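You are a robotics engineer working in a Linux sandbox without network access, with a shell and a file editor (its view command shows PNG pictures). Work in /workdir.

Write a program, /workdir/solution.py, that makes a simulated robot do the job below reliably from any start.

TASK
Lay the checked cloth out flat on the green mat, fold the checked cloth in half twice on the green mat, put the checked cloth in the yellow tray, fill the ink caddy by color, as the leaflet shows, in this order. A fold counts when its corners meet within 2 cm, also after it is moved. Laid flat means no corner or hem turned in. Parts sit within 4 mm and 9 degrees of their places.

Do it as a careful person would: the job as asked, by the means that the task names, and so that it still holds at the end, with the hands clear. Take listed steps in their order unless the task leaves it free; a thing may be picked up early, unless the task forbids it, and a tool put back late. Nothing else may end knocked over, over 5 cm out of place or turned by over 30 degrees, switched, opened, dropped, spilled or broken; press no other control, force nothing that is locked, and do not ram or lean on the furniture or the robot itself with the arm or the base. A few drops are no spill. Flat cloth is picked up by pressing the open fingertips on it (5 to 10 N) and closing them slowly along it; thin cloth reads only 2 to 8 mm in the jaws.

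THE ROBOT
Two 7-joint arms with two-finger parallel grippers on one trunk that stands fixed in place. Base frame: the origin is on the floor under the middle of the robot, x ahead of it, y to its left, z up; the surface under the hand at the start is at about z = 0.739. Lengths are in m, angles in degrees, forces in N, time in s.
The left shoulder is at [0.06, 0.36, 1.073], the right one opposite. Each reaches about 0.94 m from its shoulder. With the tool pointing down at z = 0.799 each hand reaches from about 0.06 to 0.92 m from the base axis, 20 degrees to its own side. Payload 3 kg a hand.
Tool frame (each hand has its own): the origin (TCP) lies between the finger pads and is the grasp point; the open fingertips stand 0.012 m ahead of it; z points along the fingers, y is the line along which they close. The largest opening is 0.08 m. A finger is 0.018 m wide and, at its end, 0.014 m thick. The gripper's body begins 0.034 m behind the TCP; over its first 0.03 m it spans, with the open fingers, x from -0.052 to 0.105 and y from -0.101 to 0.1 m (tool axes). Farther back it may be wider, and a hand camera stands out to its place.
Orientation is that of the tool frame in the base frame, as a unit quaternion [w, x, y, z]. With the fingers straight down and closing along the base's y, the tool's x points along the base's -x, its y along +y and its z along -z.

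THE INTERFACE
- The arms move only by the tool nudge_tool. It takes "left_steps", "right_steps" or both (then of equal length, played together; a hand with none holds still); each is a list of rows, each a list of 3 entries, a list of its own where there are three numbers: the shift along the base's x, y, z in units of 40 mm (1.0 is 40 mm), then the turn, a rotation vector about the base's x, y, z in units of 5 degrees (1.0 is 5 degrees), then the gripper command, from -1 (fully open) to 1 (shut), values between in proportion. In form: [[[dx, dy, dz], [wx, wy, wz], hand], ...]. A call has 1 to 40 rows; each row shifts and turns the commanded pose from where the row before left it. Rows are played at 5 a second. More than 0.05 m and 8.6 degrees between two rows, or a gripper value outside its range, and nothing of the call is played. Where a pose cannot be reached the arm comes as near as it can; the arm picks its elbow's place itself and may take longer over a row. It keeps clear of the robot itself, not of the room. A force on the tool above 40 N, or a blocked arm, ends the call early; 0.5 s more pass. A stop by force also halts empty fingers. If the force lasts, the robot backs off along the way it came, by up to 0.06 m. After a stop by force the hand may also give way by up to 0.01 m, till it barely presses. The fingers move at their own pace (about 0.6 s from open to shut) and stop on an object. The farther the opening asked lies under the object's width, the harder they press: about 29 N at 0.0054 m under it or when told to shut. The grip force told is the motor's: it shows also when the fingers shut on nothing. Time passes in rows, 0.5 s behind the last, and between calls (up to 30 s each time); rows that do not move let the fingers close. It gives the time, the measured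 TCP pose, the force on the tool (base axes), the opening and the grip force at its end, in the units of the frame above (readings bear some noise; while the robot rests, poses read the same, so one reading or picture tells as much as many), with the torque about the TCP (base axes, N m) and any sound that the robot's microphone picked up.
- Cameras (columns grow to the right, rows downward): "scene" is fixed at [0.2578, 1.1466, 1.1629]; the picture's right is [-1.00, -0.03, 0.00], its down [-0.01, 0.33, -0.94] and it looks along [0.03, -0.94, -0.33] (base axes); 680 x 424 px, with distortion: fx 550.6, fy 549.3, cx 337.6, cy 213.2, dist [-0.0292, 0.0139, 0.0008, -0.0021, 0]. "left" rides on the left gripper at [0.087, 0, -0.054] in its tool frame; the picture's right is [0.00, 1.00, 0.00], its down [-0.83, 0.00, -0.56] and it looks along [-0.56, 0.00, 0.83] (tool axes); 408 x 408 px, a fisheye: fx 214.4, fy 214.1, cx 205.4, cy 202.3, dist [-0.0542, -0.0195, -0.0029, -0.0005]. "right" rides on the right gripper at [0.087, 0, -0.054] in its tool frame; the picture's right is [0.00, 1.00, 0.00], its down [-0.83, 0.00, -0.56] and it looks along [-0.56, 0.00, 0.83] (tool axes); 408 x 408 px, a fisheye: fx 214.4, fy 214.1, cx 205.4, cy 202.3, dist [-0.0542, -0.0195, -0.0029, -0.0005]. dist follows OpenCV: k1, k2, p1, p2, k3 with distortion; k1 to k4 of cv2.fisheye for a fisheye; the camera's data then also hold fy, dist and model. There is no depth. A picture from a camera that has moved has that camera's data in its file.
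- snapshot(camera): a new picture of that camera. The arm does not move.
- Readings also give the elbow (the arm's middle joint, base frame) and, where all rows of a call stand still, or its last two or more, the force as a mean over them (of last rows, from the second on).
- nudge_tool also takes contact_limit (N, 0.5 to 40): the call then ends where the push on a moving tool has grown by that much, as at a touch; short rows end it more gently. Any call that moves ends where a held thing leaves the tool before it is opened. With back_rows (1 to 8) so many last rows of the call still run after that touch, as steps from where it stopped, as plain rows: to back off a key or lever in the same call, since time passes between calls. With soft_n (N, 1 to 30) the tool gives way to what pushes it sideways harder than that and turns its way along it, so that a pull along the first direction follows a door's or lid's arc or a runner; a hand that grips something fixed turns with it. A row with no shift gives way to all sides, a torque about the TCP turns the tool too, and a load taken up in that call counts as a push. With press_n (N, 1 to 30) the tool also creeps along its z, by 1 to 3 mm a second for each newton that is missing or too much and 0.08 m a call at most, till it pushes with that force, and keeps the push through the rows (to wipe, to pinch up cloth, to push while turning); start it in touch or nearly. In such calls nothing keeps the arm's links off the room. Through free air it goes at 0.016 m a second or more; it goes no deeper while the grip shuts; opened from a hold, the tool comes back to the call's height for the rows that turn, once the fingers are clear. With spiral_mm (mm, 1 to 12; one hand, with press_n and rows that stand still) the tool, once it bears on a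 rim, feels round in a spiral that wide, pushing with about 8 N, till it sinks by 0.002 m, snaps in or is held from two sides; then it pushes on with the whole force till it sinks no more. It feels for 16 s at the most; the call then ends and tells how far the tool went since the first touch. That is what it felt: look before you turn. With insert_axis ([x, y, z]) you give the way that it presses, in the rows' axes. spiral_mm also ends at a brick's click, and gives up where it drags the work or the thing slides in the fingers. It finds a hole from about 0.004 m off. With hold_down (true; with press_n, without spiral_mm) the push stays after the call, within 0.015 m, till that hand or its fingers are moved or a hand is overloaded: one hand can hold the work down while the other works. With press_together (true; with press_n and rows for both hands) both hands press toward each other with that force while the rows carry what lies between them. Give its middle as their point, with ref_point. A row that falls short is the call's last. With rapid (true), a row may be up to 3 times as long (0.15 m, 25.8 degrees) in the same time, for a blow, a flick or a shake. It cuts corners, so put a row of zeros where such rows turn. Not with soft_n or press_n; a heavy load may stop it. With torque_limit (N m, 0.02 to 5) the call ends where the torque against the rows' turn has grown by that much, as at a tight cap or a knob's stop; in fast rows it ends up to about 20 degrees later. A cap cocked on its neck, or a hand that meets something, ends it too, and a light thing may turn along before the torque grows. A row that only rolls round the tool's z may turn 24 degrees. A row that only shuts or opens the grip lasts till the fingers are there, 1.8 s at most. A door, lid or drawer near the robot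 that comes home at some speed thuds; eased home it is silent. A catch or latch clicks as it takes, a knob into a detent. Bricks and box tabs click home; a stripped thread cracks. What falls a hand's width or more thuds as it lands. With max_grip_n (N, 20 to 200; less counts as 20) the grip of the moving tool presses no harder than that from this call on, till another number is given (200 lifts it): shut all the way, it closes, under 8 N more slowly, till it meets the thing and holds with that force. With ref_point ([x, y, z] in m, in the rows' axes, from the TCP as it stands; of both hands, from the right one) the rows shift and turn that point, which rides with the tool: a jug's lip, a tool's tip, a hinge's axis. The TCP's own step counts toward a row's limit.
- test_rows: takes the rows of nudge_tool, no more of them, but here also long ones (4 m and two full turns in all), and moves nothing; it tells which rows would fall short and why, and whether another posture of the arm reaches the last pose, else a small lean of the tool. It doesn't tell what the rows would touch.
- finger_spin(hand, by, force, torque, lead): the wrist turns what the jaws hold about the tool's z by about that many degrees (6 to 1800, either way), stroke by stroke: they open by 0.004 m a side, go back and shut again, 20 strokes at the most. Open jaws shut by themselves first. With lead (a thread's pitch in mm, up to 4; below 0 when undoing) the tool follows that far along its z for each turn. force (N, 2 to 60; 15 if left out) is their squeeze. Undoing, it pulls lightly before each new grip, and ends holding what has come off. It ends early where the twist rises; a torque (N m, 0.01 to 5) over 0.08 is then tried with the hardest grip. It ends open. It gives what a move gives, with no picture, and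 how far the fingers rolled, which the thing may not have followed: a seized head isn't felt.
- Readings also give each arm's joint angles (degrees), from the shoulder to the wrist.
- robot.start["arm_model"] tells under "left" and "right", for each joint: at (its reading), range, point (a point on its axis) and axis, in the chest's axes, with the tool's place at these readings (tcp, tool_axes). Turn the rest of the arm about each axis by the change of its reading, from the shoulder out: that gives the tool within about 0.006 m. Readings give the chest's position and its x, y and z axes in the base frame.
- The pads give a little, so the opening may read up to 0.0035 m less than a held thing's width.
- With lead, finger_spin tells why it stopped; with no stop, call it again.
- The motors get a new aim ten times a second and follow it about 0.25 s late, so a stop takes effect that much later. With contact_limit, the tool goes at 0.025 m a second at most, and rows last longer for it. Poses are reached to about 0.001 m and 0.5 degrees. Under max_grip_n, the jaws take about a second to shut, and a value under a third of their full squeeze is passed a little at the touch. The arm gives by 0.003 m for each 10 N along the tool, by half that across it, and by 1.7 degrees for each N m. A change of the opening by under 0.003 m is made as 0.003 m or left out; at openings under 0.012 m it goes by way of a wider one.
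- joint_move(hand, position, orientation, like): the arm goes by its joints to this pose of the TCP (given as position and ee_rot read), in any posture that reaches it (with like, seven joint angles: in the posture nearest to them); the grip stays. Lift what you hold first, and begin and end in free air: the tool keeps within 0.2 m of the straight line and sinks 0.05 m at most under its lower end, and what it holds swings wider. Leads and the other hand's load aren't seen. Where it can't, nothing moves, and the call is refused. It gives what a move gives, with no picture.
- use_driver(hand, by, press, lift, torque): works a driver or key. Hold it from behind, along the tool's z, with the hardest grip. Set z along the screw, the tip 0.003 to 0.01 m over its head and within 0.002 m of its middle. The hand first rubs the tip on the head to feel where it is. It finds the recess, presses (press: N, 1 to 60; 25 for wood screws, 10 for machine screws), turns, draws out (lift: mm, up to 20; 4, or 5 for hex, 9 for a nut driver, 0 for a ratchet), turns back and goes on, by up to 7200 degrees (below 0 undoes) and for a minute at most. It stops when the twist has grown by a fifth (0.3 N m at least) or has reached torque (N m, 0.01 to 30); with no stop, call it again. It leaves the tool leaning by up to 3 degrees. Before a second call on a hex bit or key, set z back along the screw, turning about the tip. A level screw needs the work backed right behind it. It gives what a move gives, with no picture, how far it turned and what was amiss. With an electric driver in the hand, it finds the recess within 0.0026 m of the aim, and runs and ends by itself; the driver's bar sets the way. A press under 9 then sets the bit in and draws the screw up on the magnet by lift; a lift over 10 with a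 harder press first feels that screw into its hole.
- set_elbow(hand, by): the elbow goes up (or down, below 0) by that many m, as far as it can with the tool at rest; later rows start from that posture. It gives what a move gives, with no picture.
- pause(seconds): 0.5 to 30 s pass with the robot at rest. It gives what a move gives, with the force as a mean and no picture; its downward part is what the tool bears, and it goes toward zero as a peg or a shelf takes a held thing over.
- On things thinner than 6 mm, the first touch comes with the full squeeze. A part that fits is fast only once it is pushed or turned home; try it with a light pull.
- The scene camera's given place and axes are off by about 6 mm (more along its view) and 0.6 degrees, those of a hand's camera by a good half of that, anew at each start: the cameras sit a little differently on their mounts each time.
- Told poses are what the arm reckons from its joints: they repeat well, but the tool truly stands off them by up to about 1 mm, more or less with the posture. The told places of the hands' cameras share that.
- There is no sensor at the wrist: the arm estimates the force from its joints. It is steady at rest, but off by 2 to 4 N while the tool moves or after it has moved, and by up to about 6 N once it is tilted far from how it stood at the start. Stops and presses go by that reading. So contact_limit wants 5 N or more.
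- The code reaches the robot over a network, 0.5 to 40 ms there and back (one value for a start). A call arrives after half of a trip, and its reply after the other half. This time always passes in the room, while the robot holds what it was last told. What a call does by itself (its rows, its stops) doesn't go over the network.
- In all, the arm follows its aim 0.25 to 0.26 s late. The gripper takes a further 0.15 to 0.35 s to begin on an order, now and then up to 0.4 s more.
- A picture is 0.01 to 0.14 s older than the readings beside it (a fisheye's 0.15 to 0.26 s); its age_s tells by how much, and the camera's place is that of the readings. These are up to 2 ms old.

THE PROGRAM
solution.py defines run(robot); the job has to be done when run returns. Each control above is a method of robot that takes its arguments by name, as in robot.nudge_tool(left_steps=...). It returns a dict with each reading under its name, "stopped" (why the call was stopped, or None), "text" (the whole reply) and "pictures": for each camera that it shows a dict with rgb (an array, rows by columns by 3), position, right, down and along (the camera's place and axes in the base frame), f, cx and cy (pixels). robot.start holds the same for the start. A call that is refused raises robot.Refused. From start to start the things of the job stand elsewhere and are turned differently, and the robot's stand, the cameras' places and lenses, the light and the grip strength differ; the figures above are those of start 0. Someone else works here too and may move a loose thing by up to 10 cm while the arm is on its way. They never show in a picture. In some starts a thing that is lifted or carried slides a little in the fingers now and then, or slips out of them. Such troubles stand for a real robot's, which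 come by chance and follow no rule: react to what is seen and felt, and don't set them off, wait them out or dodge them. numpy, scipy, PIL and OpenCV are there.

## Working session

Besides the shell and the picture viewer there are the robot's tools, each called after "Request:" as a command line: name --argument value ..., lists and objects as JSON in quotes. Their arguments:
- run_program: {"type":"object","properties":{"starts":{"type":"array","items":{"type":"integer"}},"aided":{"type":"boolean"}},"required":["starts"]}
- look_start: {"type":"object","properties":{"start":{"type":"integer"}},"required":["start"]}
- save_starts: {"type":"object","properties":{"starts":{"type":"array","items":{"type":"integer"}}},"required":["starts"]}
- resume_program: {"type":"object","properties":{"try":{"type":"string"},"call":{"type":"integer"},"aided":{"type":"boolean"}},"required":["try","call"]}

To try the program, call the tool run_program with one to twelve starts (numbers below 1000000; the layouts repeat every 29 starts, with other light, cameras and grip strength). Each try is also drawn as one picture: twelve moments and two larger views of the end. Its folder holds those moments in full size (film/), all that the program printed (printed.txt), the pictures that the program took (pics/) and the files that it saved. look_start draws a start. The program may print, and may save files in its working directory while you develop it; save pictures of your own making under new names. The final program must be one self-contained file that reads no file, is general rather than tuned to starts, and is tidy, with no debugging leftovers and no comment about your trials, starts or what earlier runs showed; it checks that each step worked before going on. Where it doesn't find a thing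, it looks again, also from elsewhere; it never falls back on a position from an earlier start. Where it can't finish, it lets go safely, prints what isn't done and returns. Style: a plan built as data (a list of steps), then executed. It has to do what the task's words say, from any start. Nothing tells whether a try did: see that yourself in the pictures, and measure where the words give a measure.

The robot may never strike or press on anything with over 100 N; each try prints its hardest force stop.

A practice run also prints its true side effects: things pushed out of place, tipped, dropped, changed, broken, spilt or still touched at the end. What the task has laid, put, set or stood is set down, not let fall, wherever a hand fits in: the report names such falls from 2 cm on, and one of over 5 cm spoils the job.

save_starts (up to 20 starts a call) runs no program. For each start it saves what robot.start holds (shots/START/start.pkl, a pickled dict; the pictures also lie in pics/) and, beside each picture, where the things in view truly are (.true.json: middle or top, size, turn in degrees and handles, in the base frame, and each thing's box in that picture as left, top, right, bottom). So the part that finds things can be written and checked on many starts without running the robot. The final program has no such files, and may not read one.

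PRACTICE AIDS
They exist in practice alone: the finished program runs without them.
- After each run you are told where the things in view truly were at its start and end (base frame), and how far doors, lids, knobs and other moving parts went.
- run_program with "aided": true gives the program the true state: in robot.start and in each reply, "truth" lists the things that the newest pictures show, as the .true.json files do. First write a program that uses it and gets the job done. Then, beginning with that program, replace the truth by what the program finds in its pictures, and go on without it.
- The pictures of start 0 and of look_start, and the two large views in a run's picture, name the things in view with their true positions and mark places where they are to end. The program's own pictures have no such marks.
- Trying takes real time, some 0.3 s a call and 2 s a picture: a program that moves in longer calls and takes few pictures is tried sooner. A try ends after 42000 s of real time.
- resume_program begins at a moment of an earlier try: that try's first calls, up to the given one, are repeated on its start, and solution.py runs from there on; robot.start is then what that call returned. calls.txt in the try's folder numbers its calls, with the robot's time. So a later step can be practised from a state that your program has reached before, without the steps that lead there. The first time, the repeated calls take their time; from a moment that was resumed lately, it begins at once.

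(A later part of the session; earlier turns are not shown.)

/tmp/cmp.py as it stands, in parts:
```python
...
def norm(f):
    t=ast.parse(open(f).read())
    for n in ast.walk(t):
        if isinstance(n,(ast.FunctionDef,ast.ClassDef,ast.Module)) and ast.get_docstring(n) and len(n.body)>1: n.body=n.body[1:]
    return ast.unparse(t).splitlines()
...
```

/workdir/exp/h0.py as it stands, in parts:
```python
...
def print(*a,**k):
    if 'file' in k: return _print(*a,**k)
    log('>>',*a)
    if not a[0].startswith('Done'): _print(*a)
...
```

Request:
run_program --starts '[437,438,439,440,441,442,443,444,445,446,447,448]'

```text
start 437: the program ran to its end; ended at 617 s after 371 calls; force stops 0; side effects: none; picture: runs/199_start437/film.png
truly, at the start (base frame, m): checked cloth middle [0.51, 0.307, 0.736], its own corners [[0.386, 0.465, 0.695], [0.42, 0.168, 0.667], [0.654, 0.159, 0.744], [0.639, 0.458, 0.761]], 86% lying open; green mat top [0.653, 0.005, 0.743], turned -84.0 degrees; yellow tray top [0.749, 0.385, 0.745], turned -82.0 degrees; pink ink cube middle [0.603, -0.451, 0.751], turned 2.0 degrees; pink dauber middle [0.613, -0.398, 0.767], turned -86.0 degrees; pink ink refill middle [0.542, -0.25, 0.771], turned 33.0 degrees; yellow ink cube middle [0.527, -0.401, 0.751], turned -85.0 degrees; yellow dauber middle [0.556, -0.332, 0.767], turned 116.0 degrees; yellow ink refill middle [0.657, -0.344, 0.771], turned 4.0 degrees; blue ink cube middle [0.61, -0.257, 0.751], turned 98.0 degrees; blue dauber middle [0.659, -0.257, 0.767], turned -86.0 degrees; blue ink refill middle [0.683, -0.408, 0.771], turned -60.0 degrees; yellow tray middle [0.749, 0.385, 0.755], turned -82.0 degrees
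truly, at the end (base frame, m): checked cloth middle [0.747, 0.384, 0.754], its own corners [[0.686, 0.306, 0.746], [0.682, 0.314, 0.751], [0.685, 0.31, 0.751], [0.693, 0.311, 0.748]], 26% lying open; green mat top [0.653, 0.005, 0.743], turned -84.0 degrees; yellow tray top [0.749, 0.385, 0.745], turned -82.0 degrees; pink ink cube middle [0.731, -0.266, 0.764], turned 6.0 degrees; pink dauber middle [0.787, -0.259, 0.78], turned -88.0 degrees; pink ink refill middle [0.837, -0.254, 0.784], turned 92.0 degrees; yellow ink cube middle [0.738, -0.32, 0.764], turned -83.0 degrees; yellow dauber middle [0.792, -0.312, 0.78], turned 161.0 degrees; yellow ink refill middle [0.842, -0.308, 0.784], turned 63.0 degrees; blue ink cube middle [0.742, -0.372, 0.764], turned 96.0 degrees; blue dauber middle [0.798, -0.366, 0.78], turned -85.0 degrees; blue ink refill middle [0.848, -0.361, 0.784], turned -60.0 degrees; folded blue baby t-shirt middle [0.584, 0.595, 0.769]; folded blue baby t-shirt middle [0.579, 0.588, 0.75]
Done: find the mat and the table's edge
Done: lay the cloth out flat on the mat
Done: fold the cloth in half
Done: fold the cloth in half again
Done: put the cloth in the tray
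Trouble: the blue cube is no longer where it was
Done: fill the ink caddy by colour
Done: take the hands clear

start 438: the program ran to its end; ended at 638 s after 381 calls; force stops 0; side effects: none; picture: runs/199_start438/film.png
truly, at the start (base frame, m): checked cloth middle [0.618, 0.273, 0.731], its own corners [[0.529, 0.449, 0.682], [0.5, 0.151, 0.663], [0.731, 0.099, 0.741], [0.784, 0.397, 0.738]], 86% lying open; green mat top [0.689, -0.094, 0.739], turned -97.0 degrees; yellow tray top [0.88, 0.222, 0.741], turned -109.0 degrees; pink ink cube middle [0.485, -0.4, 0.747], turned -158.0 degrees; pink dauber middle [0.611, -0.484, 0.763], turned 113.0 degrees; pink ink refill middle [0.617, -0.405, 0.767], turned 163.0 degrees; yellow ink cube middle [0.472, -0.463, 0.747], turned 125.0 degrees; yellow dauber middle [0.621, -0.361, 0.763], turned 176.0 degrees; yellow ink refill middle [0.545, -0.464, 0.767], turned 87.0 degrees; blue ink cube middle [0.533, -0.348, 0.747], turned -96.0 degrees; blue dauber middle [0.569, -0.409, 0.763], turned -173.0 degrees; blue ink refill middle [0.641, -0.309, 0.767], turned 3.0 degrees; oak ink caddy middle [0.749, -0.428, 0.748], turned -97.0 degrees; yellow tray middle [0.88, 0.222, 0.751], turned -109.0 degrees; folded blue baby t-shirt middle [0.753, 0.497, 0.766]; folded blue baby t-shirt middle [0.747, 0.491, 0.746]
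truly, at the end (base frame, m): checked cloth middle [0.879, 0.223, 0.747], its own corners [[0.788, 0.179, 0.742], [0.788, 0.184, 0.749], [0.791, 0.177, 0.749], [0.799, 0.178, 0.744]], 27% lying open; green mat top [0.689, -0.094, 0.739], turned -97.0 degrees; yellow tray top [0.88, 0.222, 0.741], turned -109.0 degrees; pink ink cube middle [0.708, -0.364, 0.76], turned -98.0 degrees; pink dauber middle [0.763, -0.372, 0.776], turned 113.0 degrees; pink ink refill middle [0.812, -0.379, 0.78], turned 104.0 degrees; yellow ink cube middle [0.699, -0.417, 0.76], turned 82.0 degrees; blue ink cube middle [0.693, -0.469, 0.76], turned -98.0 degrees
Done: find the mat and the table's edge
Done: lay the cloth out flat on the mat
Done: fold the cloth in half
Done: fold the cloth in half again
Done: put the cloth in the tray
Done: fill the ink caddy by colour
Done: take the hands clear

start 439: the program ran to its end; ended at 732 s after 423 calls; force stops 0; side effects: none; picture: runs/199_start439/film.png
truly, at the start (base frame, m): checked cloth middle [0.459, 0.283, 0.761], its own corners [[0.43, 0.4, 0.743], [0.415, 0.201, 0.745], [0.528, 0.315, 0.743], [0.445, 0.331, 0.752]], 25% lying open; green mat top [0.61, -0.038, 0.744], turned -83.0 degrees; yellow tray top [0.729, 0.317, 0.746], turned -102.0 degrees; pink ink cube middle [0.5, -0.355, 0.753], turned -6.0 degrees; pink dauber middle [0.592, -0.385, 0.768], turned -74.0 degrees; pink ink refill middle [0.61, -0.32, 0.772], turned -174.0 degrees; yellow ink cube middle [0.474, -0.425, 0.753], turned 15.0 degrees; yellow dauber middle [0.569, -0.329, 0.768], turned -80.0 degrees; yellow ink refill middle [0.499, -0.478, 0.772], turned 162.0 degrees; blue ink cube middle [0.558, -0.269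, 0.753], turned 104.0 degrees; blue dauber middle [0.641, -0.384, 0.768], turned 95.0 degrees; blue ink refill middle [0.518, -0.402, 0.772], turned 6.0 degrees; yellow tray middle [0.729, 0.317, 0.756], turned -102.0 degrees; oak ink caddy middle [0.744, -0.349, 0.753], turned -83.0 degrees
truly, at the end (base frame, m): checked cloth middle [0.732, 0.318, 0.755], its own corners [[0.648, 0.256, 0.747], [0.655, 0.259, 0.752], [0.648, 0.268, 0.751], [0.665, 0.261, 0.748]], 27% lying open; green mat top [0.61, -0.038, 0.744], turned -83.0 degrees; yellow tray top [0.729, 0.317, 0.746], turned -102.0 degrees; pink ink cube middle [0.687, -0.301, 0.766], turned 6.0 degrees; pink dauber middle [0.741, -0.296, 0.781], turned -90.0 degrees; pink ink refill middle [0.79, -0.29, 0.785], turned 157.0 degrees; yellow ink cube middle [0.693, -0.355, 0.766], turned 6.0 degrees; yellow dauber middle [0.747, -0.349, 0.781], turned -125.0 degrees; yellow ink refill middle [0.796, -0.343, 0.785], turned 87.0 degrees; blue ink cube middle [0.699, -0.408, 0.766], turned 96.0 degrees; blue dauber middle [0.753, -0.402, 0.781], turned 95.0 degrees; blue ink refill middle [0.802, -0.397, 0.785], turned -55.0 degrees; folded blue baby t-shirt middle [0.537, 0.552, 0.771]; folded blue baby t-shirt middle [0.532, 0.546, 0.752]; yellow tray middle [0.729, 0.317, 0.756], turned -102.0 degrees
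Done: find the mat and the table's edge
Done: lay the cloth out flat on the mat
Done: fold the cloth in half
Done: fold the cloth in half again
Done: put the cloth in the tray
Done: fill the ink caddy by colour
Done: take the hands clear

start 440: the program ran to its end; ended at 701 s after 432 calls; force stops 0; side effects: none; picture: runs/199_start440/film.png
truly, at the start (base frame, m): checked cloth middle [0.365, 0.325, 0.732], its own corners [[0.281, 0.491, 0.668], [0.256, 0.192, 0.665], [0.488, 0.16, 0.743], [0.519, 0.461, 0.741]], 83% lying open; green mat top [0.449, -0.013, 0.742], turned -96.0 degrees; yellow tray top [0.659, 0.288, 0.744], turned -105.0 degrees; pink ink cube middle [0.335, -0.282, 0.75], turned 35.0 degrees; pink dauber middle [0.379, -0.371, 0.766], turned 0.0 degrees; pink ink refill middle [0.405, -0.255, 0.77], turned 51.0 degrees; yellow ink cube middle [0.23, -0.397, 0.75], turned 109.0 degrees; yellow dauber middle [0.276, -0.313, 0.766], turned -92.0 degrees; yellow ink refill middle [0.304, -0.402, 0.77], turned 77.0 degrees; blue ink cube middle [0.276, -0.242, 0.75], turned -88.0 degrees; blue dauber middle [0.33, -0.348, 0.766], turned 88.0 degrees; blue ink refill middle [0.223, -0.264, 0.77], turned -114.0 degrees; yellow tray middle [0.659, 0.288, 0.754], turned -105.0 degrees; ink caddy leaflet middle [0.771, -0.235, 0.873], turned -90.0 degrees; oak ink caddy middle [0.512, -0.346, 0.751], turned -96.0 degrees; folded blue baby t-shirt middle [0.505, 0.579, 0.769]
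truly, at the end (base frame, m): checked cloth middle [0.66, 0.291, 0.755], its own corners [[0.586, 0.245, 0.746], [0.577, 0.241, 0.756], [0.58, 0.235, 0.753], [0.587, 0.237, 0.748]], 24% lying open; green mat top [0.449, -0.013, 0.742], turned -96.0 degrees; yellow tray top [0.659, 0.288, 0.744], turned -105.0 degrees; pink ink cube middle [0.467, -0.288, 0.763], turned 173.0 degrees; pink dauber middle [0.521, -0.292, 0.779], turned -120.0 degrees; pink ink refill middle [0.57, -0.298, 0.783], turned 52.0 degrees; yellow ink cube middle [0.461, -0.341, 0.763], turned 175.0 degrees; yellow dauber middle [0.514, -0.346, 0.779], turned -60.0 degrees; yellow ink refill middle [0.565, -0.351, 0.783], turned 128.0 degrees; blue ink cube middle [0.455, -0.394, 0.763], turned 174.0 degrees; blue dauber middle [0.51, -0.4, 0.779], turned -63.0 degrees; blue ink refill middle [0.559, -0.404, 0.783], turned -164.0 degrees; oak ink caddy middle [0.511, -0.346, 0.751], turned -96.0 degrees; folded blue baby t-shirt middle [0.505, 0.579, 0.769]; folded blue baby t-shirt middle [0.499, 0.573, 0.749]; yellow tray middle [0.659, 0.288, 0.754], turned -105.0 degrees
Done: find the mat and the table's edge
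Done: lay the cloth out flat on the mat
Done: fold the cloth in half
Done: fold the cloth in half again
Done: put the cloth in the tray
Done: fill the ink caddy by colour
Done: take the hands clear

start 441: the program ran to its end; ended at 111 s after 74 calls; force stops 0; side effects: none; picture: runs/199_start441/film.png
truly, at the start (base frame, m): checked cloth middle [0.413, 0.317, 0.746], its own corners [[0.307, 0.489, 0.702], [0.297, 0.188, 0.68], [0.542, 0.164, 0.745], [0.566, 0.449, 0.773]], 85% lying open; green mat top [0.51, -0.068, 0.746], turned -91.0 degrees; yellow tray top [0.618, 0.305, 0.748], turned -87.0 degrees; pink ink cube middle [0.368, -0.371, 0.755], turned -98.0 degrees; pink dauber middle [0.376, -0.446, 0.77], turned -134.0 degrees; pink ink refill middle [0.33, -0.445, 0.774], turned -1.0 degrees; yellow ink cube middle [0.348, -0.503, 0.755], turned -151.0 degrees; yellow dauber middle [0.419, -0.314, 0.77], turned 52.0 degrees; yellow ink refill middle [0.481, -0.384, 0.774], turned -70.0 degrees; blue ink cube middle [0.358, -0.312, 0.755], turned -106.0 degrees; blue dauber middle [0.421, -0.389, 0.77], turned -96.0 degrees; blue ink refill middle [0.466, -0.461, 0.774], turned -135.0 degrees; oak ink caddy middle [0.6, -0.395, 0.755], turned -91.0 degrees; yellow tray middle [0.618, 0.305, 0.758], turned -87.0 degrees
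truly, at the end (base frame, m): checked cloth middle [0.389, 0.231, 0.735], its own corners [[0.297, 0.374, 0.658], [0.301, 0.075, 0.672], [0.535, 0.098, 0.747], [0.504, 0.393, 0.769]], 76% lying open; green mat top [0.51, -0.068, 0.746], turned -91.0 degrees; yellow tray top [0.618, 0.305, 0.748], turned -87.0 degrees; pink ink cube middle [0.368, -0.371, 0.755], turned -98.0 degrees; pink dauber middle [0.376, -0.446, 0.77], turned -134.0 degrees; pink ink refill middle [0.33, -0.445, 0.774], turned -1.0 degrees; yellow ink cube middle [0.348, -0.503, 0.755], turned -151.0 degrees; yellow dauber middle [0.419, -0.314, 0.77], turned 52.0 degrees; yellow ink refill middle [0.481, -0.384, 0.774], turned -70.0 degrees; blue ink cube middle [0.358, -0.312, 0.755], turned -106.0 degrees; blue dauber middle [0.421, -0.389, 0.77], turned -96.0 degrees; blue ink refill middle [0.466, -0.461, 0.774], turned -135.0 degrees; folded blue baby t-shirt middle [0.46, 0.46, 0.766]; folded blue baby t-shirt middle [0.511, 0.516, 0.754]; oak ink caddy middle [0.6, -0.395, 0.755], turned -91.0 degrees; yellow tray middle [0.618, 0.305, 0.758], turned -87.0 degrees
Done: find the mat and the table's edge
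Trouble: the cloth is caught in the laundry
Trouble: the cloth is caught in the laundry
Trouble: the cloth is caught in the laundry
Trouble: the cloth is caught in the laundry
Done: take the hands clear
Not done: lay the cloth out flat on the mat
Not done: fold the cloth in half
Not done: fold the cloth in half again
Not done: put the cloth in the tray
Not done: fill the ink caddy by colour

start 442: the program ran to its end; ended at 577 s after 347 calls; force stops 0; side effects: none; picture: runs/199_start442/film.png
truly, at the start (base frame, m): checked cloth middle [0.627, 0.322, 0.735], its own corners [[0.534, 0.498, 0.689], [0.515, 0.198, 0.665], [0.743, 0.151, 0.744], [0.79, 0.45, 0.742]], 86% lying open; green mat top [0.715, -0.021, 0.743], turned -94.0 degrees; yellow tray top [0.883, 0.296, 0.745], turned -95.0 degrees; pink ink cube middle [0.62, -0.446, 0.752], turned -3.0 degrees; pink dauber middle [0.556, -0.293, 0.767], turned -155.0 degrees; pink ink refill middle [0.558, -0.361, 0.771], turned -154.0 degrees; yellow ink cube middle [0.538, -0.417, 0.752], turned -50.0 degrees; yellow dauber middle [0.646, -0.24, 0.767], turned 27.0 degrees; yellow ink refill middle [0.625, -0.372, 0.771], turned -96.0 degrees; blue ink cube middle [0.67, -0.396, 0.752], turned -172.0 degrees; blue dauber middle [0.661, -0.32, 0.767], turned 61.0 degrees; blue ink refill middle [0.673, -0.448, 0.771], turned -91.0 degrees; yellow tray middle [0.883, 0.296, 0.755], turned -95.0 degrees
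truly, at the end (base frame, m): checked cloth middle [0.875, 0.295, 0.755], its own corners [[0.795, 0.235, 0.746], [0.8, 0.248, 0.753], [0.799, 0.244, 0.751], [0.802, 0.237, 0.748]], 21% lying open; green mat top [0.715, -0.021, 0.743], turned -94.0 degrees; yellow tray top [0.883, 0.296, 0.745], turned -95.0 degrees; pink ink cube middle [0.74, -0.293, 0.765], turned -6.0 degrees; pink dauber middle [0.793, -0.299, 0.78], turned -156.0 degrees; pink ink refill middle [0.844, -0.303, 0.784], turned -169.0 degrees; yellow ink cube middle [0.734, -0.348, 0.765], turned -5.0 degrees; yellow dauber middle [0.789, -0.352, 0.78], turned -19.0 degrees; yellow ink refill middle [0.838, -0.357, 0.784], turned -68.0 degrees; blue ink cube middle [0.73, -0.401, 0.765], turned 174.0 degrees; blue dauber middle [0.784, -0.406, 0.78], turned 61.0 degrees; blue ink refill middle [0.833, -0.411, 0.784], turned -47.0 degrees
Done: find the mat and the table's edge
Done: lay the cloth out flat on the mat
Done: fold the cloth in half
Done: fold the cloth in half again
Done: put the cloth in the tray
Done: fill the ink caddy by colour
Done: take the hands clear

start 443: the program ran to its end; ended at 686 s after 365 calls; force stops 0; side effects: none; picture: runs/199_start443/film.png
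truly, at the start (base frame, m): checked cloth middle [0.363, 0.378, 0.737], its own corners [[0.259, 0.538, 0.681], [0.272, 0.236, 0.667], [0.502, 0.226, 0.747], [0.503, 0.529, 0.745]], 84% lying open; green mat top [0.494, 0.043, 0.746], turned -88.0 degrees; yellow tray top [0.642, 0.406, 0.748], turned -98.0 degrees; pink ink cube middle [0.347, -0.26, 0.755], turned -90.0 degrees; pink dauber middle [0.471, -0.352, 0.77], turned -20.0 degrees; pink ink refill middle [0.468, -0.221, 0.774], turned -158.0 degrees; yellow ink cube middle [0.337, -0.377, 0.755], turned -72.0 degrees; yellow dauber middle [0.403, -0.217, 0.77], turned -149.0 degrees; yellow ink refill middle [0.386, -0.36, 0.774], turned -98.0 degrees; blue ink cube middle [0.346, -0.193, 0.755], turned -11.0 degrees; blue dauber middle [0.47, -0.271, 0.77], turned -74.0 degrees; blue ink refill middle [0.56, -0.392, 0.774], turned -82.0 degrees; yellow tray middle [0.642, 0.406, 0.758], turned -98.0 degrees; oak ink caddy middle [0.603, -0.278, 0.755], turned -88.0 degrees; ink caddy leaflet middle [0.85, -0.051, 0.877], turned -99.0 degrees; folded blue baby t-shirt middle [0.467, 0.636, 0.773]
truly, at the end (base frame, m): checked cloth middle [0.645, 0.413, 0.756], its own corners [[0.568, 0.354, 0.749], [0.565, 0.354, 0.756], [0.569, 0.348, 0.755], [0.575, 0.355, 0.751]], 27% lying open; green mat top [0.494, 0.043, 0.746], turned -88.0 degrees; yellow tray top [0.642, 0.406, 0.748], turned -98.0 degrees; pink ink cube middle [0.558, -0.226, 0.768], turned 89.0 degrees; pink dauber middle [0.613, -0.226, 0.783], turned -25.0 degrees; pink ink refill middle [0.663, -0.227, 0.787], turned -116.0 degrees; yellow ink cube middle [0.555, -0.28, 0.768], turned 88.0 degrees; yellow dauber middle [0.612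, -0.281, 0.783], turned -102.0 degrees; yellow ink refill middle [0.662, -0.281, 0.787], turned -101.0 degrees; blue ink cube middle [0.556, -0.334, 0.768], turned -91.0 degrees; blue dauber middle [0.611, -0.334, 0.783], turned -77.0 degrees; blue ink refill middle [0.661, -0.335, 0.787], turned -160.0 degrees; folded blue baby t-shirt middle [0.467, 0.636, 0.773]; folded blue baby t-shirt middle [0.462, 0.63, 0.754]; oak ink caddy middle [0.607, -0.28, 0.755], turned -91.0 degrees; yellow tray middle [0.642, 0.406, 0.758], turned -98.0 degrees
Done: find the mat and the table's edge
Done: lay the cloth out flat on the mat
Done: fold the cloth in half
Done: fold the cloth in half again
Done: put the cloth in the tray
Done: fill the ink caddy by colour
Done: take the hands clear

start 444: the program ran to its end; ended at 588 s after 371 calls; force stops 0; side effects: none; picture: runs/199_start444/film.png
truly, at the start (base frame, m): checked cloth middle [0.47, 0.434, 0.748], its own corners [[0.359, 0.582, 0.684], [0.361, 0.284, 0.698], [0.622, 0.301, 0.751], [0.596, 0.592, 0.78]], 84% lying open; green mat top [0.583, 0.126, 0.75], turned -89.0 degrees; yellow tray top [0.675, 0.472, 0.752], turned -92.0 degrees; pink ink cube middle [0.425, -0.186, 0.758], turned -110.0 degrees; pink dauber middle [0.496, -0.255, 0.774], turned -93.0 degrees; pink ink refill middle [0.486, -0.195, 0.778], turned -4.0 degrees; yellow ink cube middle [0.438, -0.264, 0.758], turned 162.0 degrees; yellow dauber middle [0.559, -0.132, 0.774], turned -91.0 degrees; yellow ink refill middle [0.503, -0.094, 0.778], turned 106.0 degrees; blue ink cube middle [0.435, -0.12, 0.758], turned 167.0 degrees; blue dauber middle [0.567, -0.188, 0.774], turned 41.0 degrees; blue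 ink refill middle [0.551, -0.246, 0.778], turned -86.0 degrees; yellow tray middle [0.675, 0.472, 0.762], turned -92.0 degrees; oak ink caddy middle [0.683, -0.198, 0.759], turned -89.0 degrees; ink caddy leaflet middle [0.921, 0.01, 0.88], turned -100.0 degrees; folded blue baby t-shirt middle [0.572, 0.72, 0.776]
truly, at the end (base frame, m): checked cloth middle [0.673, 0.473, 0.76], its own corners [[0.6, 0.404, 0.753], [0.603, 0.409, 0.76], [0.606, 0.403, 0.757], [0.606, 0.408, 0.754]], 25% lying open; green mat top [0.583, 0.126, 0.75], turned -89.0 degrees; yellow tray top [0.675, 0.472, 0.752], turned -92.0 degrees; pink ink cube middle [0.633, -0.141, 0.771], turned -179.0 degrees; pink dauber middle [0.688, -0.143, 0.787], turned -92.0 degrees; pink ink refill middle [0.739, -0.141, 0.791], turned 26.0 degrees; yellow ink cube middle [0.634, -0.195, 0.771], turned -180.0 degrees; yellow dauber middle [0.688, -0.196, 0.787], turned -32.0 degrees; yellow ink refill middle [0.739, -0.196, 0.791], turned 167.0 degrees; blue ink cube middle [0.634, -0.249, 0.771], turned -180.0 degrees; blue dauber middle [0.689, -0.25, 0.787], turned 70.0 degrees; blue ink refill middle [0.738, -0.25, 0.791], turned -117.0 degrees; folded blue baby t-shirt middle [0.572, 0.72, 0.776]; folded blue baby t-shirt middle [0.567, 0.714, 0.757]; yellow tray middle [0.675, 0.472, 0.762], turned -92.0 degrees; oak ink caddy middle [0.684, -0.196, 0.759], turned -90.0 degrees
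Done: find the mat and the table's edge
Done: lay the cloth out flat on the mat
Done: fold the cloth in half
Done: fold the cloth in half again
Done: put the cloth in the tray
Trouble: the pink dauber is no longer where it was
Done: fill the ink caddy by colour
Done: take the hands clear

start 445: the program ran to its end; ended at 723 s after 466 calls; force stops 0; side effects: none; picture: runs/199_start445/film.png
truly, at the start (base frame, m): checked cloth middle [0.359, 0.494, 0.74], its own corners [[0.254, 0.656, 0.688], [0.271, 0.356, 0.664], [0.497, 0.341, 0.751], [0.5, 0.643, 0.749]], 84% lying open; green mat top [0.503, 0.151, 0.75], turned -86.0 degrees; yellow tray top [0.648, 0.495, 0.752], turned -95.0 degrees; pink ink cube middle [0.348, -0.173, 0.758], turned 76.0 degrees; pink dauber middle [0.487, -0.238, 0.774], turned -99.0 degrees; pink ink refill middle [0.493, -0.184, 0.778], turned -78.0 degrees; yellow ink cube middle [0.368, -0.25, 0.758], turned -133.0 degrees; yellow dauber middle [0.421, -0.089, 0.774], turned 131.0 degrees; yellow ink refill middle [0.409, -0.186, 0.778], turned -143.0 degrees; blue ink cube middle [0.36, -0.088, 0.758], turned -47.0 degrees; blue dauber middle [0.486, -0.133, 0.774], turned -53.0 degrees; blue ink refill middle [0.404, -0.142, 0.778], turned -93.0 degrees; ink caddy leaflet middle [0.842, 0.034, 0.881], turned -80.0 degrees; oak ink caddy middle [0.623, -0.166, 0.759], turned -86.0 degrees; yellow tray middle [0.648, 0.495, 0.762], turned -95.0 degrees; folded blue baby t-shirt middle [0.456, 0.744, 0.777]
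truly, at the end (base frame, m): checked cloth middle [0.653, 0.5, 0.76], its own corners [[0.58, 0.427, 0.753], [0.577, 0.44, 0.759], [0.581, 0.435, 0.759], [0.588, 0.433, 0.755]], 26% lying open; green mat top [0.503, 0.151, 0.75], turned -86.0 degrees; yellow tray top [0.648, 0.495, 0.752], turned -95.0 degrees; pink ink cube middle [0.563, -0.113, 0.771], turned 93.0 degrees; pink dauber middle [0.619, -0.111, 0.787], turned -93.0 degrees; pink ink refill middle [0.668, -0.107, 0.791], turned 144.0 degrees; yellow ink cube middle [0.565, -0.167, 0.771], turned 93.0 degrees; yellow dauber middle [0.621, -0.165, 0.787], turned -122.0 degrees; yellow ink refill middle [0.671, -0.162, 0.791], turned -144.0 degrees; blue ink cube middle [0.568, -0.22, 0.771], turned -87.0 degrees; blue dauber middle [0.623, -0.218, 0.787], turned -55.0 degrees; blue ink refill middle [0.675, -0.215, 0.791], turned -14.0 degrees; folded blue baby t-shirt middle [0.456, 0.744, 0.777]; folded blue baby t-shirt middle [0.451, 0.737, 0.757]; oak ink caddy middle [0.617, -0.164, 0.759], turned -87.0 degrees; yellow tray middle [0.648, 0.495, 0.762], turned -95.0 degrees
Done: find the mat and the table's edge
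Done: lay the cloth out flat on the mat
Done: fold the cloth in half
Done: fold the cloth in half again
Done: put the cloth in the tray
Trouble: the pink dauber is not in the fingers as it should be
Trouble: the pink dauber slipped from the fingers
Trouble: the yellow dauber slipped from the fingers
Done: fill the ink caddy by colour
Done: take the hands clear

start 446: the program ran to its end; ended at 562 s after 328 calls; force stops 0; side effects: none; picture: runs/199_start446/film.png
truly, at the start (base frame, m): checked cloth middle [0.451, 0.392, 0.727], its own corners [[0.341, 0.535, 0.66], [0.342, 0.234, 0.686], [0.607, 0.255, 0.735], [0.579, 0.556, 0.733]], 90% lying open; green mat top [0.561, 0.062, 0.734], turned -90.0 degrees; yellow tray top [0.708, 0.434, 0.736], turned -95.0 degrees; pink ink cube middle [0.409, -0.253, 0.742], turned -110.0 degrees; pink dauber middle [0.539, -0.321, 0.758], turned -89.0 degrees; pink ink refill middle [0.546, -0.223, 0.762], turned -165.0 degrees; yellow ink cube middle [0.428, -0.386, 0.742], turned -45.0 degrees; yellow dauber middle [0.524, -0.156, 0.759], turned 158.0 degrees; yellow ink refill middle [0.519, -0.278, 0.762], turned -167.0 degrees; blue ink cube middle [0.468, -0.154, 0.744], turned -49.0 degrees; blue dauber middle [0.49, -0.22, 0.758], turned -7.0 degrees; blue ink refill middle [0.426, -0.324, 0.762], turned 34.0 degrees; oak ink caddy middle [0.658, -0.263, 0.743], turned -90.0 degrees; ink caddy leaflet middle [0.903, 0.0, 0.865], turned -94.0 degrees; yellow tray middle [0.708, 0.434, 0.746], turned -95.0 degrees
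truly, at the end (base frame, m): checked cloth middle [0.708, 0.43, 0.745], its own corners [[0.627, 0.369, 0.737], [0.632, 0.376, 0.744], [0.634, 0.373, 0.742], [0.637, 0.368, 0.739]], 23% lying open; green mat top [0.561, 0.062, 0.734], turned -90.0 degrees; yellow tray top [0.708, 0.434, 0.736], turned -95.0 degrees; pink ink cube middle [0.613, -0.207, 0.755], turned -92.0 degrees; pink dauber middle [0.67, -0.208, 0.771], turned -92.0 degrees; pink ink refill middle [0.72, -0.21, 0.775], turned -169.0 degrees; yellow ink cube middle [0.612, -0.261, 0.755], turned -92.0 degrees; yellow dauber middle [0.666, -0.262, 0.771], turned -160.0 degrees; yellow ink refill middle [0.718, -0.264, 0.775], turned 131.0 degrees; blue ink cube middle [0.61, -0.314, 0.755], turned -91.0 degrees; blue dauber middle [0.666, -0.315, 0.771], turned -9.0 degrees; blue ink refill middle [0.716, -0.318, 0.775], turned -12.0 degrees; folded blue baby t-shirt middle [0.557, 0.657, 0.761]; folded blue baby t-shirt middle [0.551, 0.65, 0.741]; oak ink caddy middle [0.663, -0.262, 0.743], turned -92.0 degrees; yellow tray middle [0.708, 0.434, 0.746], turned -95.0 degrees
Done: find the mat and the table's edge
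Done: lay the cloth out flat on the mat
Done: fold the cloth in half
Done: fold the cloth in half again
Done: put the cloth in the tray
Done: fill the ink caddy by colour
Done: take the hands clear

start 447: the program ran to its end; ended at 550 s after 324 calls; force stops 0; side effects: none; picture: runs/199_start447/film.png
truly, at the start (base frame, m): checked cloth middle [0.441, 0.434, 0.738], its own corners [[0.344, 0.607, 0.689], [0.335, 0.307, 0.666], [0.561, 0.266, 0.747], [0.599, 0.566, 0.745]], 85% lying open; green mat top [0.54, 0.103, 0.746], turned -93.0 degrees; yellow tray top [0.745, 0.434, 0.748], turned -125.0 degrees; pink ink cube middle [0.365, -0.214, 0.755], turned -98.0 degrees; pink dauber middle [0.48, -0.213, 0.77], turned -18.0 degrees; pink ink refill middle [0.495, -0.146, 0.774], turned 96.0 degrees; yellow ink cube middle [0.341, -0.272, 0.755], turned -107.0 degrees; yellow dauber middle [0.435, -0.129, 0.77], turned -92.0 degrees; yellow ink refill middle [0.409, -0.271, 0.774], turned 94.0 degrees; blue ink cube middle [0.375, -0.139, 0.755], turned 29.0 degrees; blue dauber middle [0.415, -0.318, 0.77], turned 17.0 degrees; blue ink refill middle [0.471, -0.264, 0.774], turned -155.0 degrees; oak ink caddy middle [0.622, -0.226, 0.755], turned -93.0 degrees; yellow tray middle [0.745, 0.434, 0.758], turned -125.0 degrees; ink caddy leaflet middle [0.878, 0.006, 0.877], turned -106.0 degrees; folded blue baby t-shirt middle [0.564, 0.697, 0.773]
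truly, at the end (base frame, m): checked cloth middle [0.752, 0.435, 0.756], its own corners [[0.652, 0.418, 0.749], [0.653, 0.421, 0.756], [0.654, 0.415, 0.756], [0.662, 0.414, 0.751]], 27% lying open; green mat top [0.54, 0.103, 0.746], turned -93.0 degrees; yellow tray top [0.745, 0.434, 0.748], turned -125.0 degrees; pink ink cube middle [0.572, -0.169, 0.768], turned 177.0 degrees; pink dauber middle [0.628, -0.172, 0.783], turned -16.0 degrees; pink ink refill middle [0.678, -0.175, 0.787], turned 96.0 degrees; yellow ink cube middle [0.57, -0.225, 0.768], turned 87.0 degrees; yellow dauber middle [0.625, -0.228, 0.783], turned -47.0 degrees; yellow ink refill middle [0.675, -0.229, 0.787], turned 143.0 degrees; blue ink cube middle [0.567, -0.279, 0.768], turned -3.0 degrees; blue dauber middle [0.623, -0.281, 0.783], turned 17.0 degrees; blue ink refill middle [0.672, -0.283, 0.787], turned 160.0 degrees; folded blue baby t-shirt middle [0.564, 0.697, 0.773]; folded blue baby t-shirt middle [0.559, 0.691, 0.754]; oak ink caddy middle [0.621, -0.227, 0.755], turned -93.0 degrees
Done: find the mat and the table's edge
Done: lay the cloth out flat on the mat
Done: fold the cloth in half
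Done: fold the cloth in half again
Done: put the cloth in the tray
Done: fill the ink caddy by colour
Done: take the hands clear

start 448: the program ran to its end; ended at 573 s after 363 calls; force stops 0; side effects: none; picture: runs/199_start448/film.png
truly, at the start (base frame, m): checked cloth middle [0.529, 0.363, 0.742], its own corners [[0.438, 0.513, 0.67], [0.405, 0.214, 0.702], [0.671, 0.213, 0.748], [0.668, 0.512, 0.758]], 88% lying open; green mat top [0.602, 0.009, 0.749], turned -96.0 degrees; yellow tray top [0.83, 0.32, 0.751], turned -108.0 degrees; pink ink cube middle [0.415, -0.305, 0.758], turned -96.0 degrees; pink dauber middle [0.543, -0.331, 0.773], turned 84.0 degrees; pink ink refill middle [0.441, -0.215, 0.777], turned 162.0 degrees; yellow ink cube middle [0.399, -0.374, 0.758], turned -85.0 degrees; yellow dauber middle [0.48, -0.275, 0.773], turned -88.0 degrees; yellow ink refill middle [0.526, -0.389, 0.777], turned -98.0 degrees; blue ink cube middle [0.549, -0.235, 0.758], turned -131.0 degrees; blue dauber middle [0.466, -0.35, 0.773], turned 99.0 degrees; blue ink refill middle [0.542, -0.285, 0.777], turned -94.0 degrees; oak ink caddy middle [0.664, -0.325, 0.758], turned -96.0 degrees; yellow tray middle [0.83, 0.32, 0.761], turned -108.0 degrees; ink caddy leaflet middle [0.946, -0.108, 0.88], turned -110.0 degrees
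truly, at the end (base frame, m): checked cloth middle [0.828, 0.324, 0.761], its own corners [[0.743, 0.282, 0.752], [0.742, 0.288, 0.758], [0.744, 0.281, 0.758], [0.75, 0.281, 0.755]], 23% lying open; green mat top [0.602, 0.009, 0.749], turned -96.0 degrees; yellow tray top [0.83, 0.32, 0.751], turned -108.0 degrees; pink ink cube middle [0.618, -0.267, 0.771], turned -96.0 degrees; pink dauber middle [0.673, -0.275, 0.786], turned 84.0 degrees; pink ink refill middle [0.723, -0.278, 0.79], turned -153.0 degrees; yellow ink cube middle [0.612, -0.321, 0.771], turned -96.0 degrees; yellow dauber middle [0.668, -0.328, 0.786], turned -138.0 degrees; yellow ink refill middle [0.716, -0.333, 0.79], turned -128.0 degrees; blue ink cube middle [0.607, -0.375, 0.771], turned -97.0 degrees; blue dauber middle [0.661, -0.381, 0.786], turned 98.0 degrees; blue ink refill middle [0.711, -0.386, 0.79], turned -34.0 degrees; oak ink caddy middle [0.663, -0.327, 0.758], turned -96.0 degrees; folded blue baby t-shirt middle [0.663, 0.6, 0.776]; folded blue baby t-shirt middle [0.657, 0.595, 0.757]
Done: find the mat and the table's edge
Done: lay the cloth out flat on the mat
Done: fold the cloth in half
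Done: fold the cloth in half again
Done: put the cloth in the tray
Trouble: the yellow dauber is no longer where it was
Done: fill the ink caddy by colour
Done: take the hands clear
```

```bash
cd /workdir && cat tools/fin.py | tail -25; cat > tools/fin4.py <<'E'
import numpy as np, itertools
C={
437:[[0.686,0.306,0.746],[0.682,0.314,0.751],[0.685,0.31,0.751],[0.693,0.311,0.748]],
438:[[0.788,0.179,0.742],[0.788,0.184,0.749],[0.791,0.177,0.749],[0.799,0.178,0.744]],
439:[[0.648,0.256,0.747],[0.655,0.259,0.752],[0.648,0.268,0.751],[0.665,0.261,0.748]],
440:[[0.586,0.245,0.746],[0.577,0.241,0.756],[0.58,0.235,0.753],[0.587,0.237,0.748]],
442:[[0.795,0.235,0.746],[0.8,0.248,0.753],[0.799,0.244,0.751],[0.802,0.237,0.748]],
443:[[0.568,0.354,0.749],[0.565,0.354,0.756],[0.569,0.348,0.755],[0.575,0.355,0.751]],
444:[[0.6,0.404,0.753],[0.603,0.409,0.76],[0.606,0.403,0.757],[0.606,0.408,0.754]],
445:[[0.58,0.427,0.753],[0.577,0.44,0.759],[0.581,0.435,0.759],[0.588,0.433,0.755]],
446:[[0.627,0.369,0.737],[0.632,0.376,0.744],[0.634,0.373,0.742],[0.637,0.368,0.739]],
447:[[0.652,0.418,0.749],[0.653,0.421,0.756],[0.654,0.415,0.756],[0.662,0.414,0.751]],
448:[[0.743,0.282,0.752],[0.742,0.288,0.758],[0.744,0.281,0.758],[0.75,0.281,0.755]],
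}
P={
437:(.743,[6,-83,96],[[0.731,-0.266,0.764],[0.787,-0.259,0.78],[0.837,-0.254,0.784],[0.738,-0.32,0.764],[0.792,-0.312,0.78],[0.842,-0.308,0.784],[0.742,-0.372,0.764],[0.798,-0.366,0.78],[0.848,-0.361,0.784]]),
439:(.744,[6,6,96],[[0.687,-0.301,0.766],[0.741,-0.296,0.781],[0.79,-0.29,0.785],[0.693,-0.355,0.766],[0.747,-0.349,0.781],[0.796,-0.343,0.785],[0.699,-0.408,0.766],[0.753,-0.402,0.781],[0.802,-0.397,0.785]]),
440:(.742,[173,175,174],[[0.467,-0.288,0.763],[0.521,-0.292,0.779],[0.57,-0.298,0.783],[0.461,-0.341,0.763],[0.514,-0.346,0.779],[0.565,-0.351,0.783],[0.455,-0.394,0.763],[0.51,-0.4,0.779],[0.559,-0.404,0.783]]),
442:(.743,[-6,-5,174],[[0.74,-0.293,0.765],[0.793,-0.299,0.78],[0.844,-0.303,0.784],[0.734,-0.348,0.765],[0.789,-0.352,0.78],[0.838,-0.357,0.784],[0.73,-0.401,0.765],[0.784,-0.406,0.78],[0.833,-0.411,0.784]]),
443:(.746,[89,88,-91],[[0.558,-0.226,0.768],[0.613,-0.226,0.783],[0.663,-0.227,0.787],[0.555,-0.28,0.768],[0.612,-0.281,0.783],[0.662,-0.281,0.787],[0.556,-0.334,0.768],[0.611,-0.334,0.783],[0.661,-0.335,0.787]]),
444:(.75,[-179,-180,-180],[[0.633,-0.141,0.771],[0.688,-0.143,0.787],[0.739,-0.141,0.791],[0.634,-0.195,0.771],[0.688,-0.196,0.787],[0.739,-0.196,0.791],[0.634,-0.249,0.771],[0.689,-0.25,0.787],[0.738,-0.25,0.791]]),
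445:(.75,[93,93,-87],[[0.563,-0.113,0.771],[0.619,-0.111,0.787],[0.668,-0.107,0.791],[0.565,-0.167,0.771],[0.621,-0.165,0.787],[0.671,-0.162,0.791],[0.568,-0.22,0.771],[0.623,-0.218,0.787],[0.675,-0.215,0.791]]),
446:(.734,[-92,-92,-91],[[0.613,-0.207,0.755],[0.67,-0.208,0.771],[0.72,-0.21,0.775],[0.612,-0.261,0.755],[0.666,-0.262,0.771],[0.718,-0.264,0.775],[0.61,-0.314,0.755],[0.666,-0.315,0.771],[0.716,-0.318,0.775]]),
447:(.746,[177,87,-3],[[0.572,-0.169,0.768],[0.628,-0.172,0.783],[0.678,-0.175,0.787],[0.57,-0.225,0.768],[0.625,-0.228,0.783],[0.675,-0.229,0.787],[0.567,-0.279,0.768],[0.623,-0.281,0.783],[0.672,-0.283,0.787]]),
448:(.749,[-96,-96,-97],[[0.618,-0.267,0.771],[0.673,-0.275,0.786],[0.723,-0.278,0.79],[0.612,-0.321,0.771],[0.668,-0.328,0.786],[0.716,-0.333,0.79],[0.607,-0.375,0.771],[0.661,-0.381,0.786],[0.711,-0.386,0.79]]),
}
G=np.array([[x,y] for y in (0.0538,0,-0.0538) for x in (0,0.055,0.105)]); G=G-G.mean(0)
def report(C,P):
    for s,c in C.items():
        c=np.array(c); d=max(np.linalg.norm(a-b) for a,b in itertools.combinations(c,2))
        line=f"{s} corners {d*1000:.1f} mm"
        if s in P:
            z,t,p=P[s]; p=np.array(p); q=p[:,:2]-p[:,:2].mean(0)
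            a=np.arctan2((G[:,0]*q[:,1]-G[:,1]*q[:,0]).sum(),(G*q).sum()); R=np.array([[np.cos(a),-np.sin(a)],[np.sin(a),np.cos(a)]])
            h=np.round((p[:,2]-z)*1000).reshape(3,3)
            line+=f" | grid off {np.linalg.norm(q-G@R.T,axis=1).max()*1000:.1f} mm, cubes {max(abs((k-np.degrees(a)+45)%90-45) for k in t):.1f} deg, heights {h.min(0)} {h.max(0)}"
        print(line)
if __name__=='__main__': report(C,P)
E
python3 tools/fin4.py; python3 -c "
import numpy as np; print(np.hypot(0.516-0.46,0.522-0.46))"
```

```text
406:(-79,[[0.536,0.415,0.744],[0.527,0.41,0.75],[0.53,0.404,0.748],[0.535,0.411,0.746]]),
407:(-98,[[0.56,0.442,0.738],[0.557,0.437,0.745],[0.56,0.431,0.744],[0.566,0.442,0.74]]),
408:(-82,[[0.689,0.312,0.746],[0.689,0.314,0.753],[0.693,0.31,0.752],[0.7,0.315,0.748]]),
409:(-109,[[0.786,0.179,0.742],[0.787,0.183,0.748],[0.789,0.178,0.747],[0.795,0.178,0.744]]),
410:(-102,[[0.659,0.283,0.749],[0.66,0.269,0.752],[0.654,0.275,0.756],[0.662,0.287,0.747]]),
411:(-105,[[0.595,0.256,0.745],[0.589,0.248,0.752],[0.591,0.243,0.75],[0.601,0.254,0.747]]),
413:(-95,[[0.807,0.234,0.746],[0.806,0.242,0.752],[0.807,0.233,0.75],[0.817,0.237,0.748]]),
414:(-98,[[0.56,0.361,0.749],[0.564,0.362,0.754],[0.567,0.351,0.753],[0.568,0.362,0.751]]),
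415:(-92,[[0.596,0.412,0.753],[0.602,0.421,0.762],[0.603,0.415,0.761],[0.604,0.415,0.756]]),
416:(-95,[[0.572,0.433,0.753],[0.582,0.435,0.759],[0.583,0.432,0.757],[0.581,0.437,0.755]]),
417:(-95,[[0.628,0.366,0.737],[0.638,0.383,0.743],[0.635,0.385,0.742],[0.64,0.37,0.739]]),
418:(-125,[[0.643,0.418,0.749],[0.656,0.429,0.753],[0.655,0.424,0.753],[0.655,0.415,0.751]]),
419:(-108,[[0.747,0.282,0.754],[0.742,0.284,0.764],[0.743,0.28,0.764],[0.752,0.286,0.758]]),
420:(-87,[[0.603,0.328,0.741],[0.598,0.333,0.747],[0.603,0.328,0.747],[0.613,0.332,0.743]]),
421:(-95,[[0.753,0.171,0.76],[0.757,0.174,0.761],[0.746,0.198,0.758],[0.745,0.208,0.757]]),
422:(-100,[[0.711,0.307,0.75],[0.712,0.314,0.758],[0.717,0.307,0.757],[0.723,0.308,0.752]]),
423:(-98,[[0.596,0.485,0.742],[0.601,0.497,0.754],[0.615,0.483,0.753],[0.607,0.491,0.745]]),
}
A=[]
for s,(y,C) in D.items():
    C=np.array(C)*1000;a=np.radians(y+90);R=np.array([[np.cos(a),np.sin(a),0],[-np.sin(a),np.cos(a),0],[0,0,1]])
    L=(C-C[3])@R.T;d={p:np.linalg.norm(C[p[0]]-C[p[1]]) for p in itertools.combinations(range(4),2)}
    w=max(d,key=d.get);print(s,'c0',L[0].round(),'c2',L[2].round(),'c1',L[1].round(),'worst',w,round(d[w],1))
    if s not in(410,421):A.append(L)
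A=np.array(A);print(A.mean(0).round(1));print(A.std(0).round(1))
437 corners 11.8 mm | grid off 1.3 mm, cubes 0.9 deg, heights [21. 37. 41.] [21. 37. 41.]
438 corners 13.5 mm
439 corners 18.6 mm | grid off 0.8 mm, cubes 0.3 deg, heights [22. 37. 41.] [22. 37. 41.]
440 corners 14.0 mm | grid off 1.4 mm, cubes 1.2 deg, heights [21. 37. 41.] [21. 37. 41.]
442 corners 15.6 mm | grid off 1.1 mm, cubes 0.7 deg, heights [22. 37. 41.] [22. 37. 41.]
443 corners 11.2 mm | grid off 1.8 mm, cubes 1.2 deg, heights [22. 37. 41.] [22. 37. 41.]
444 corners 9.1 mm | grid off 1.3 mm, cubes 1.1 deg, heights [21. 37. 41.] [21. 37. 41.]
445 corners 14.6 mm | grid off 1.5 mm, cubes 0.1 deg, heights [21. 37. 41.] [21. 37. 41.]
446 corners 11.1 mm | grid off 1.3 mm, cubes 0.9 deg, heights [21. 37. 41.] [21. 37. 41.]
447 corners 12.4 mm | grid off 1.6 mm, cubes 0.3 deg, heights [22. 37. 41.] [22. 37. 41.]
448 corners 11.0 mm | grid off 1.3 mm, cubes 0.8 deg, heights [22. 37. 41.] [22. 37. 41.]
0.08354639429682169
```

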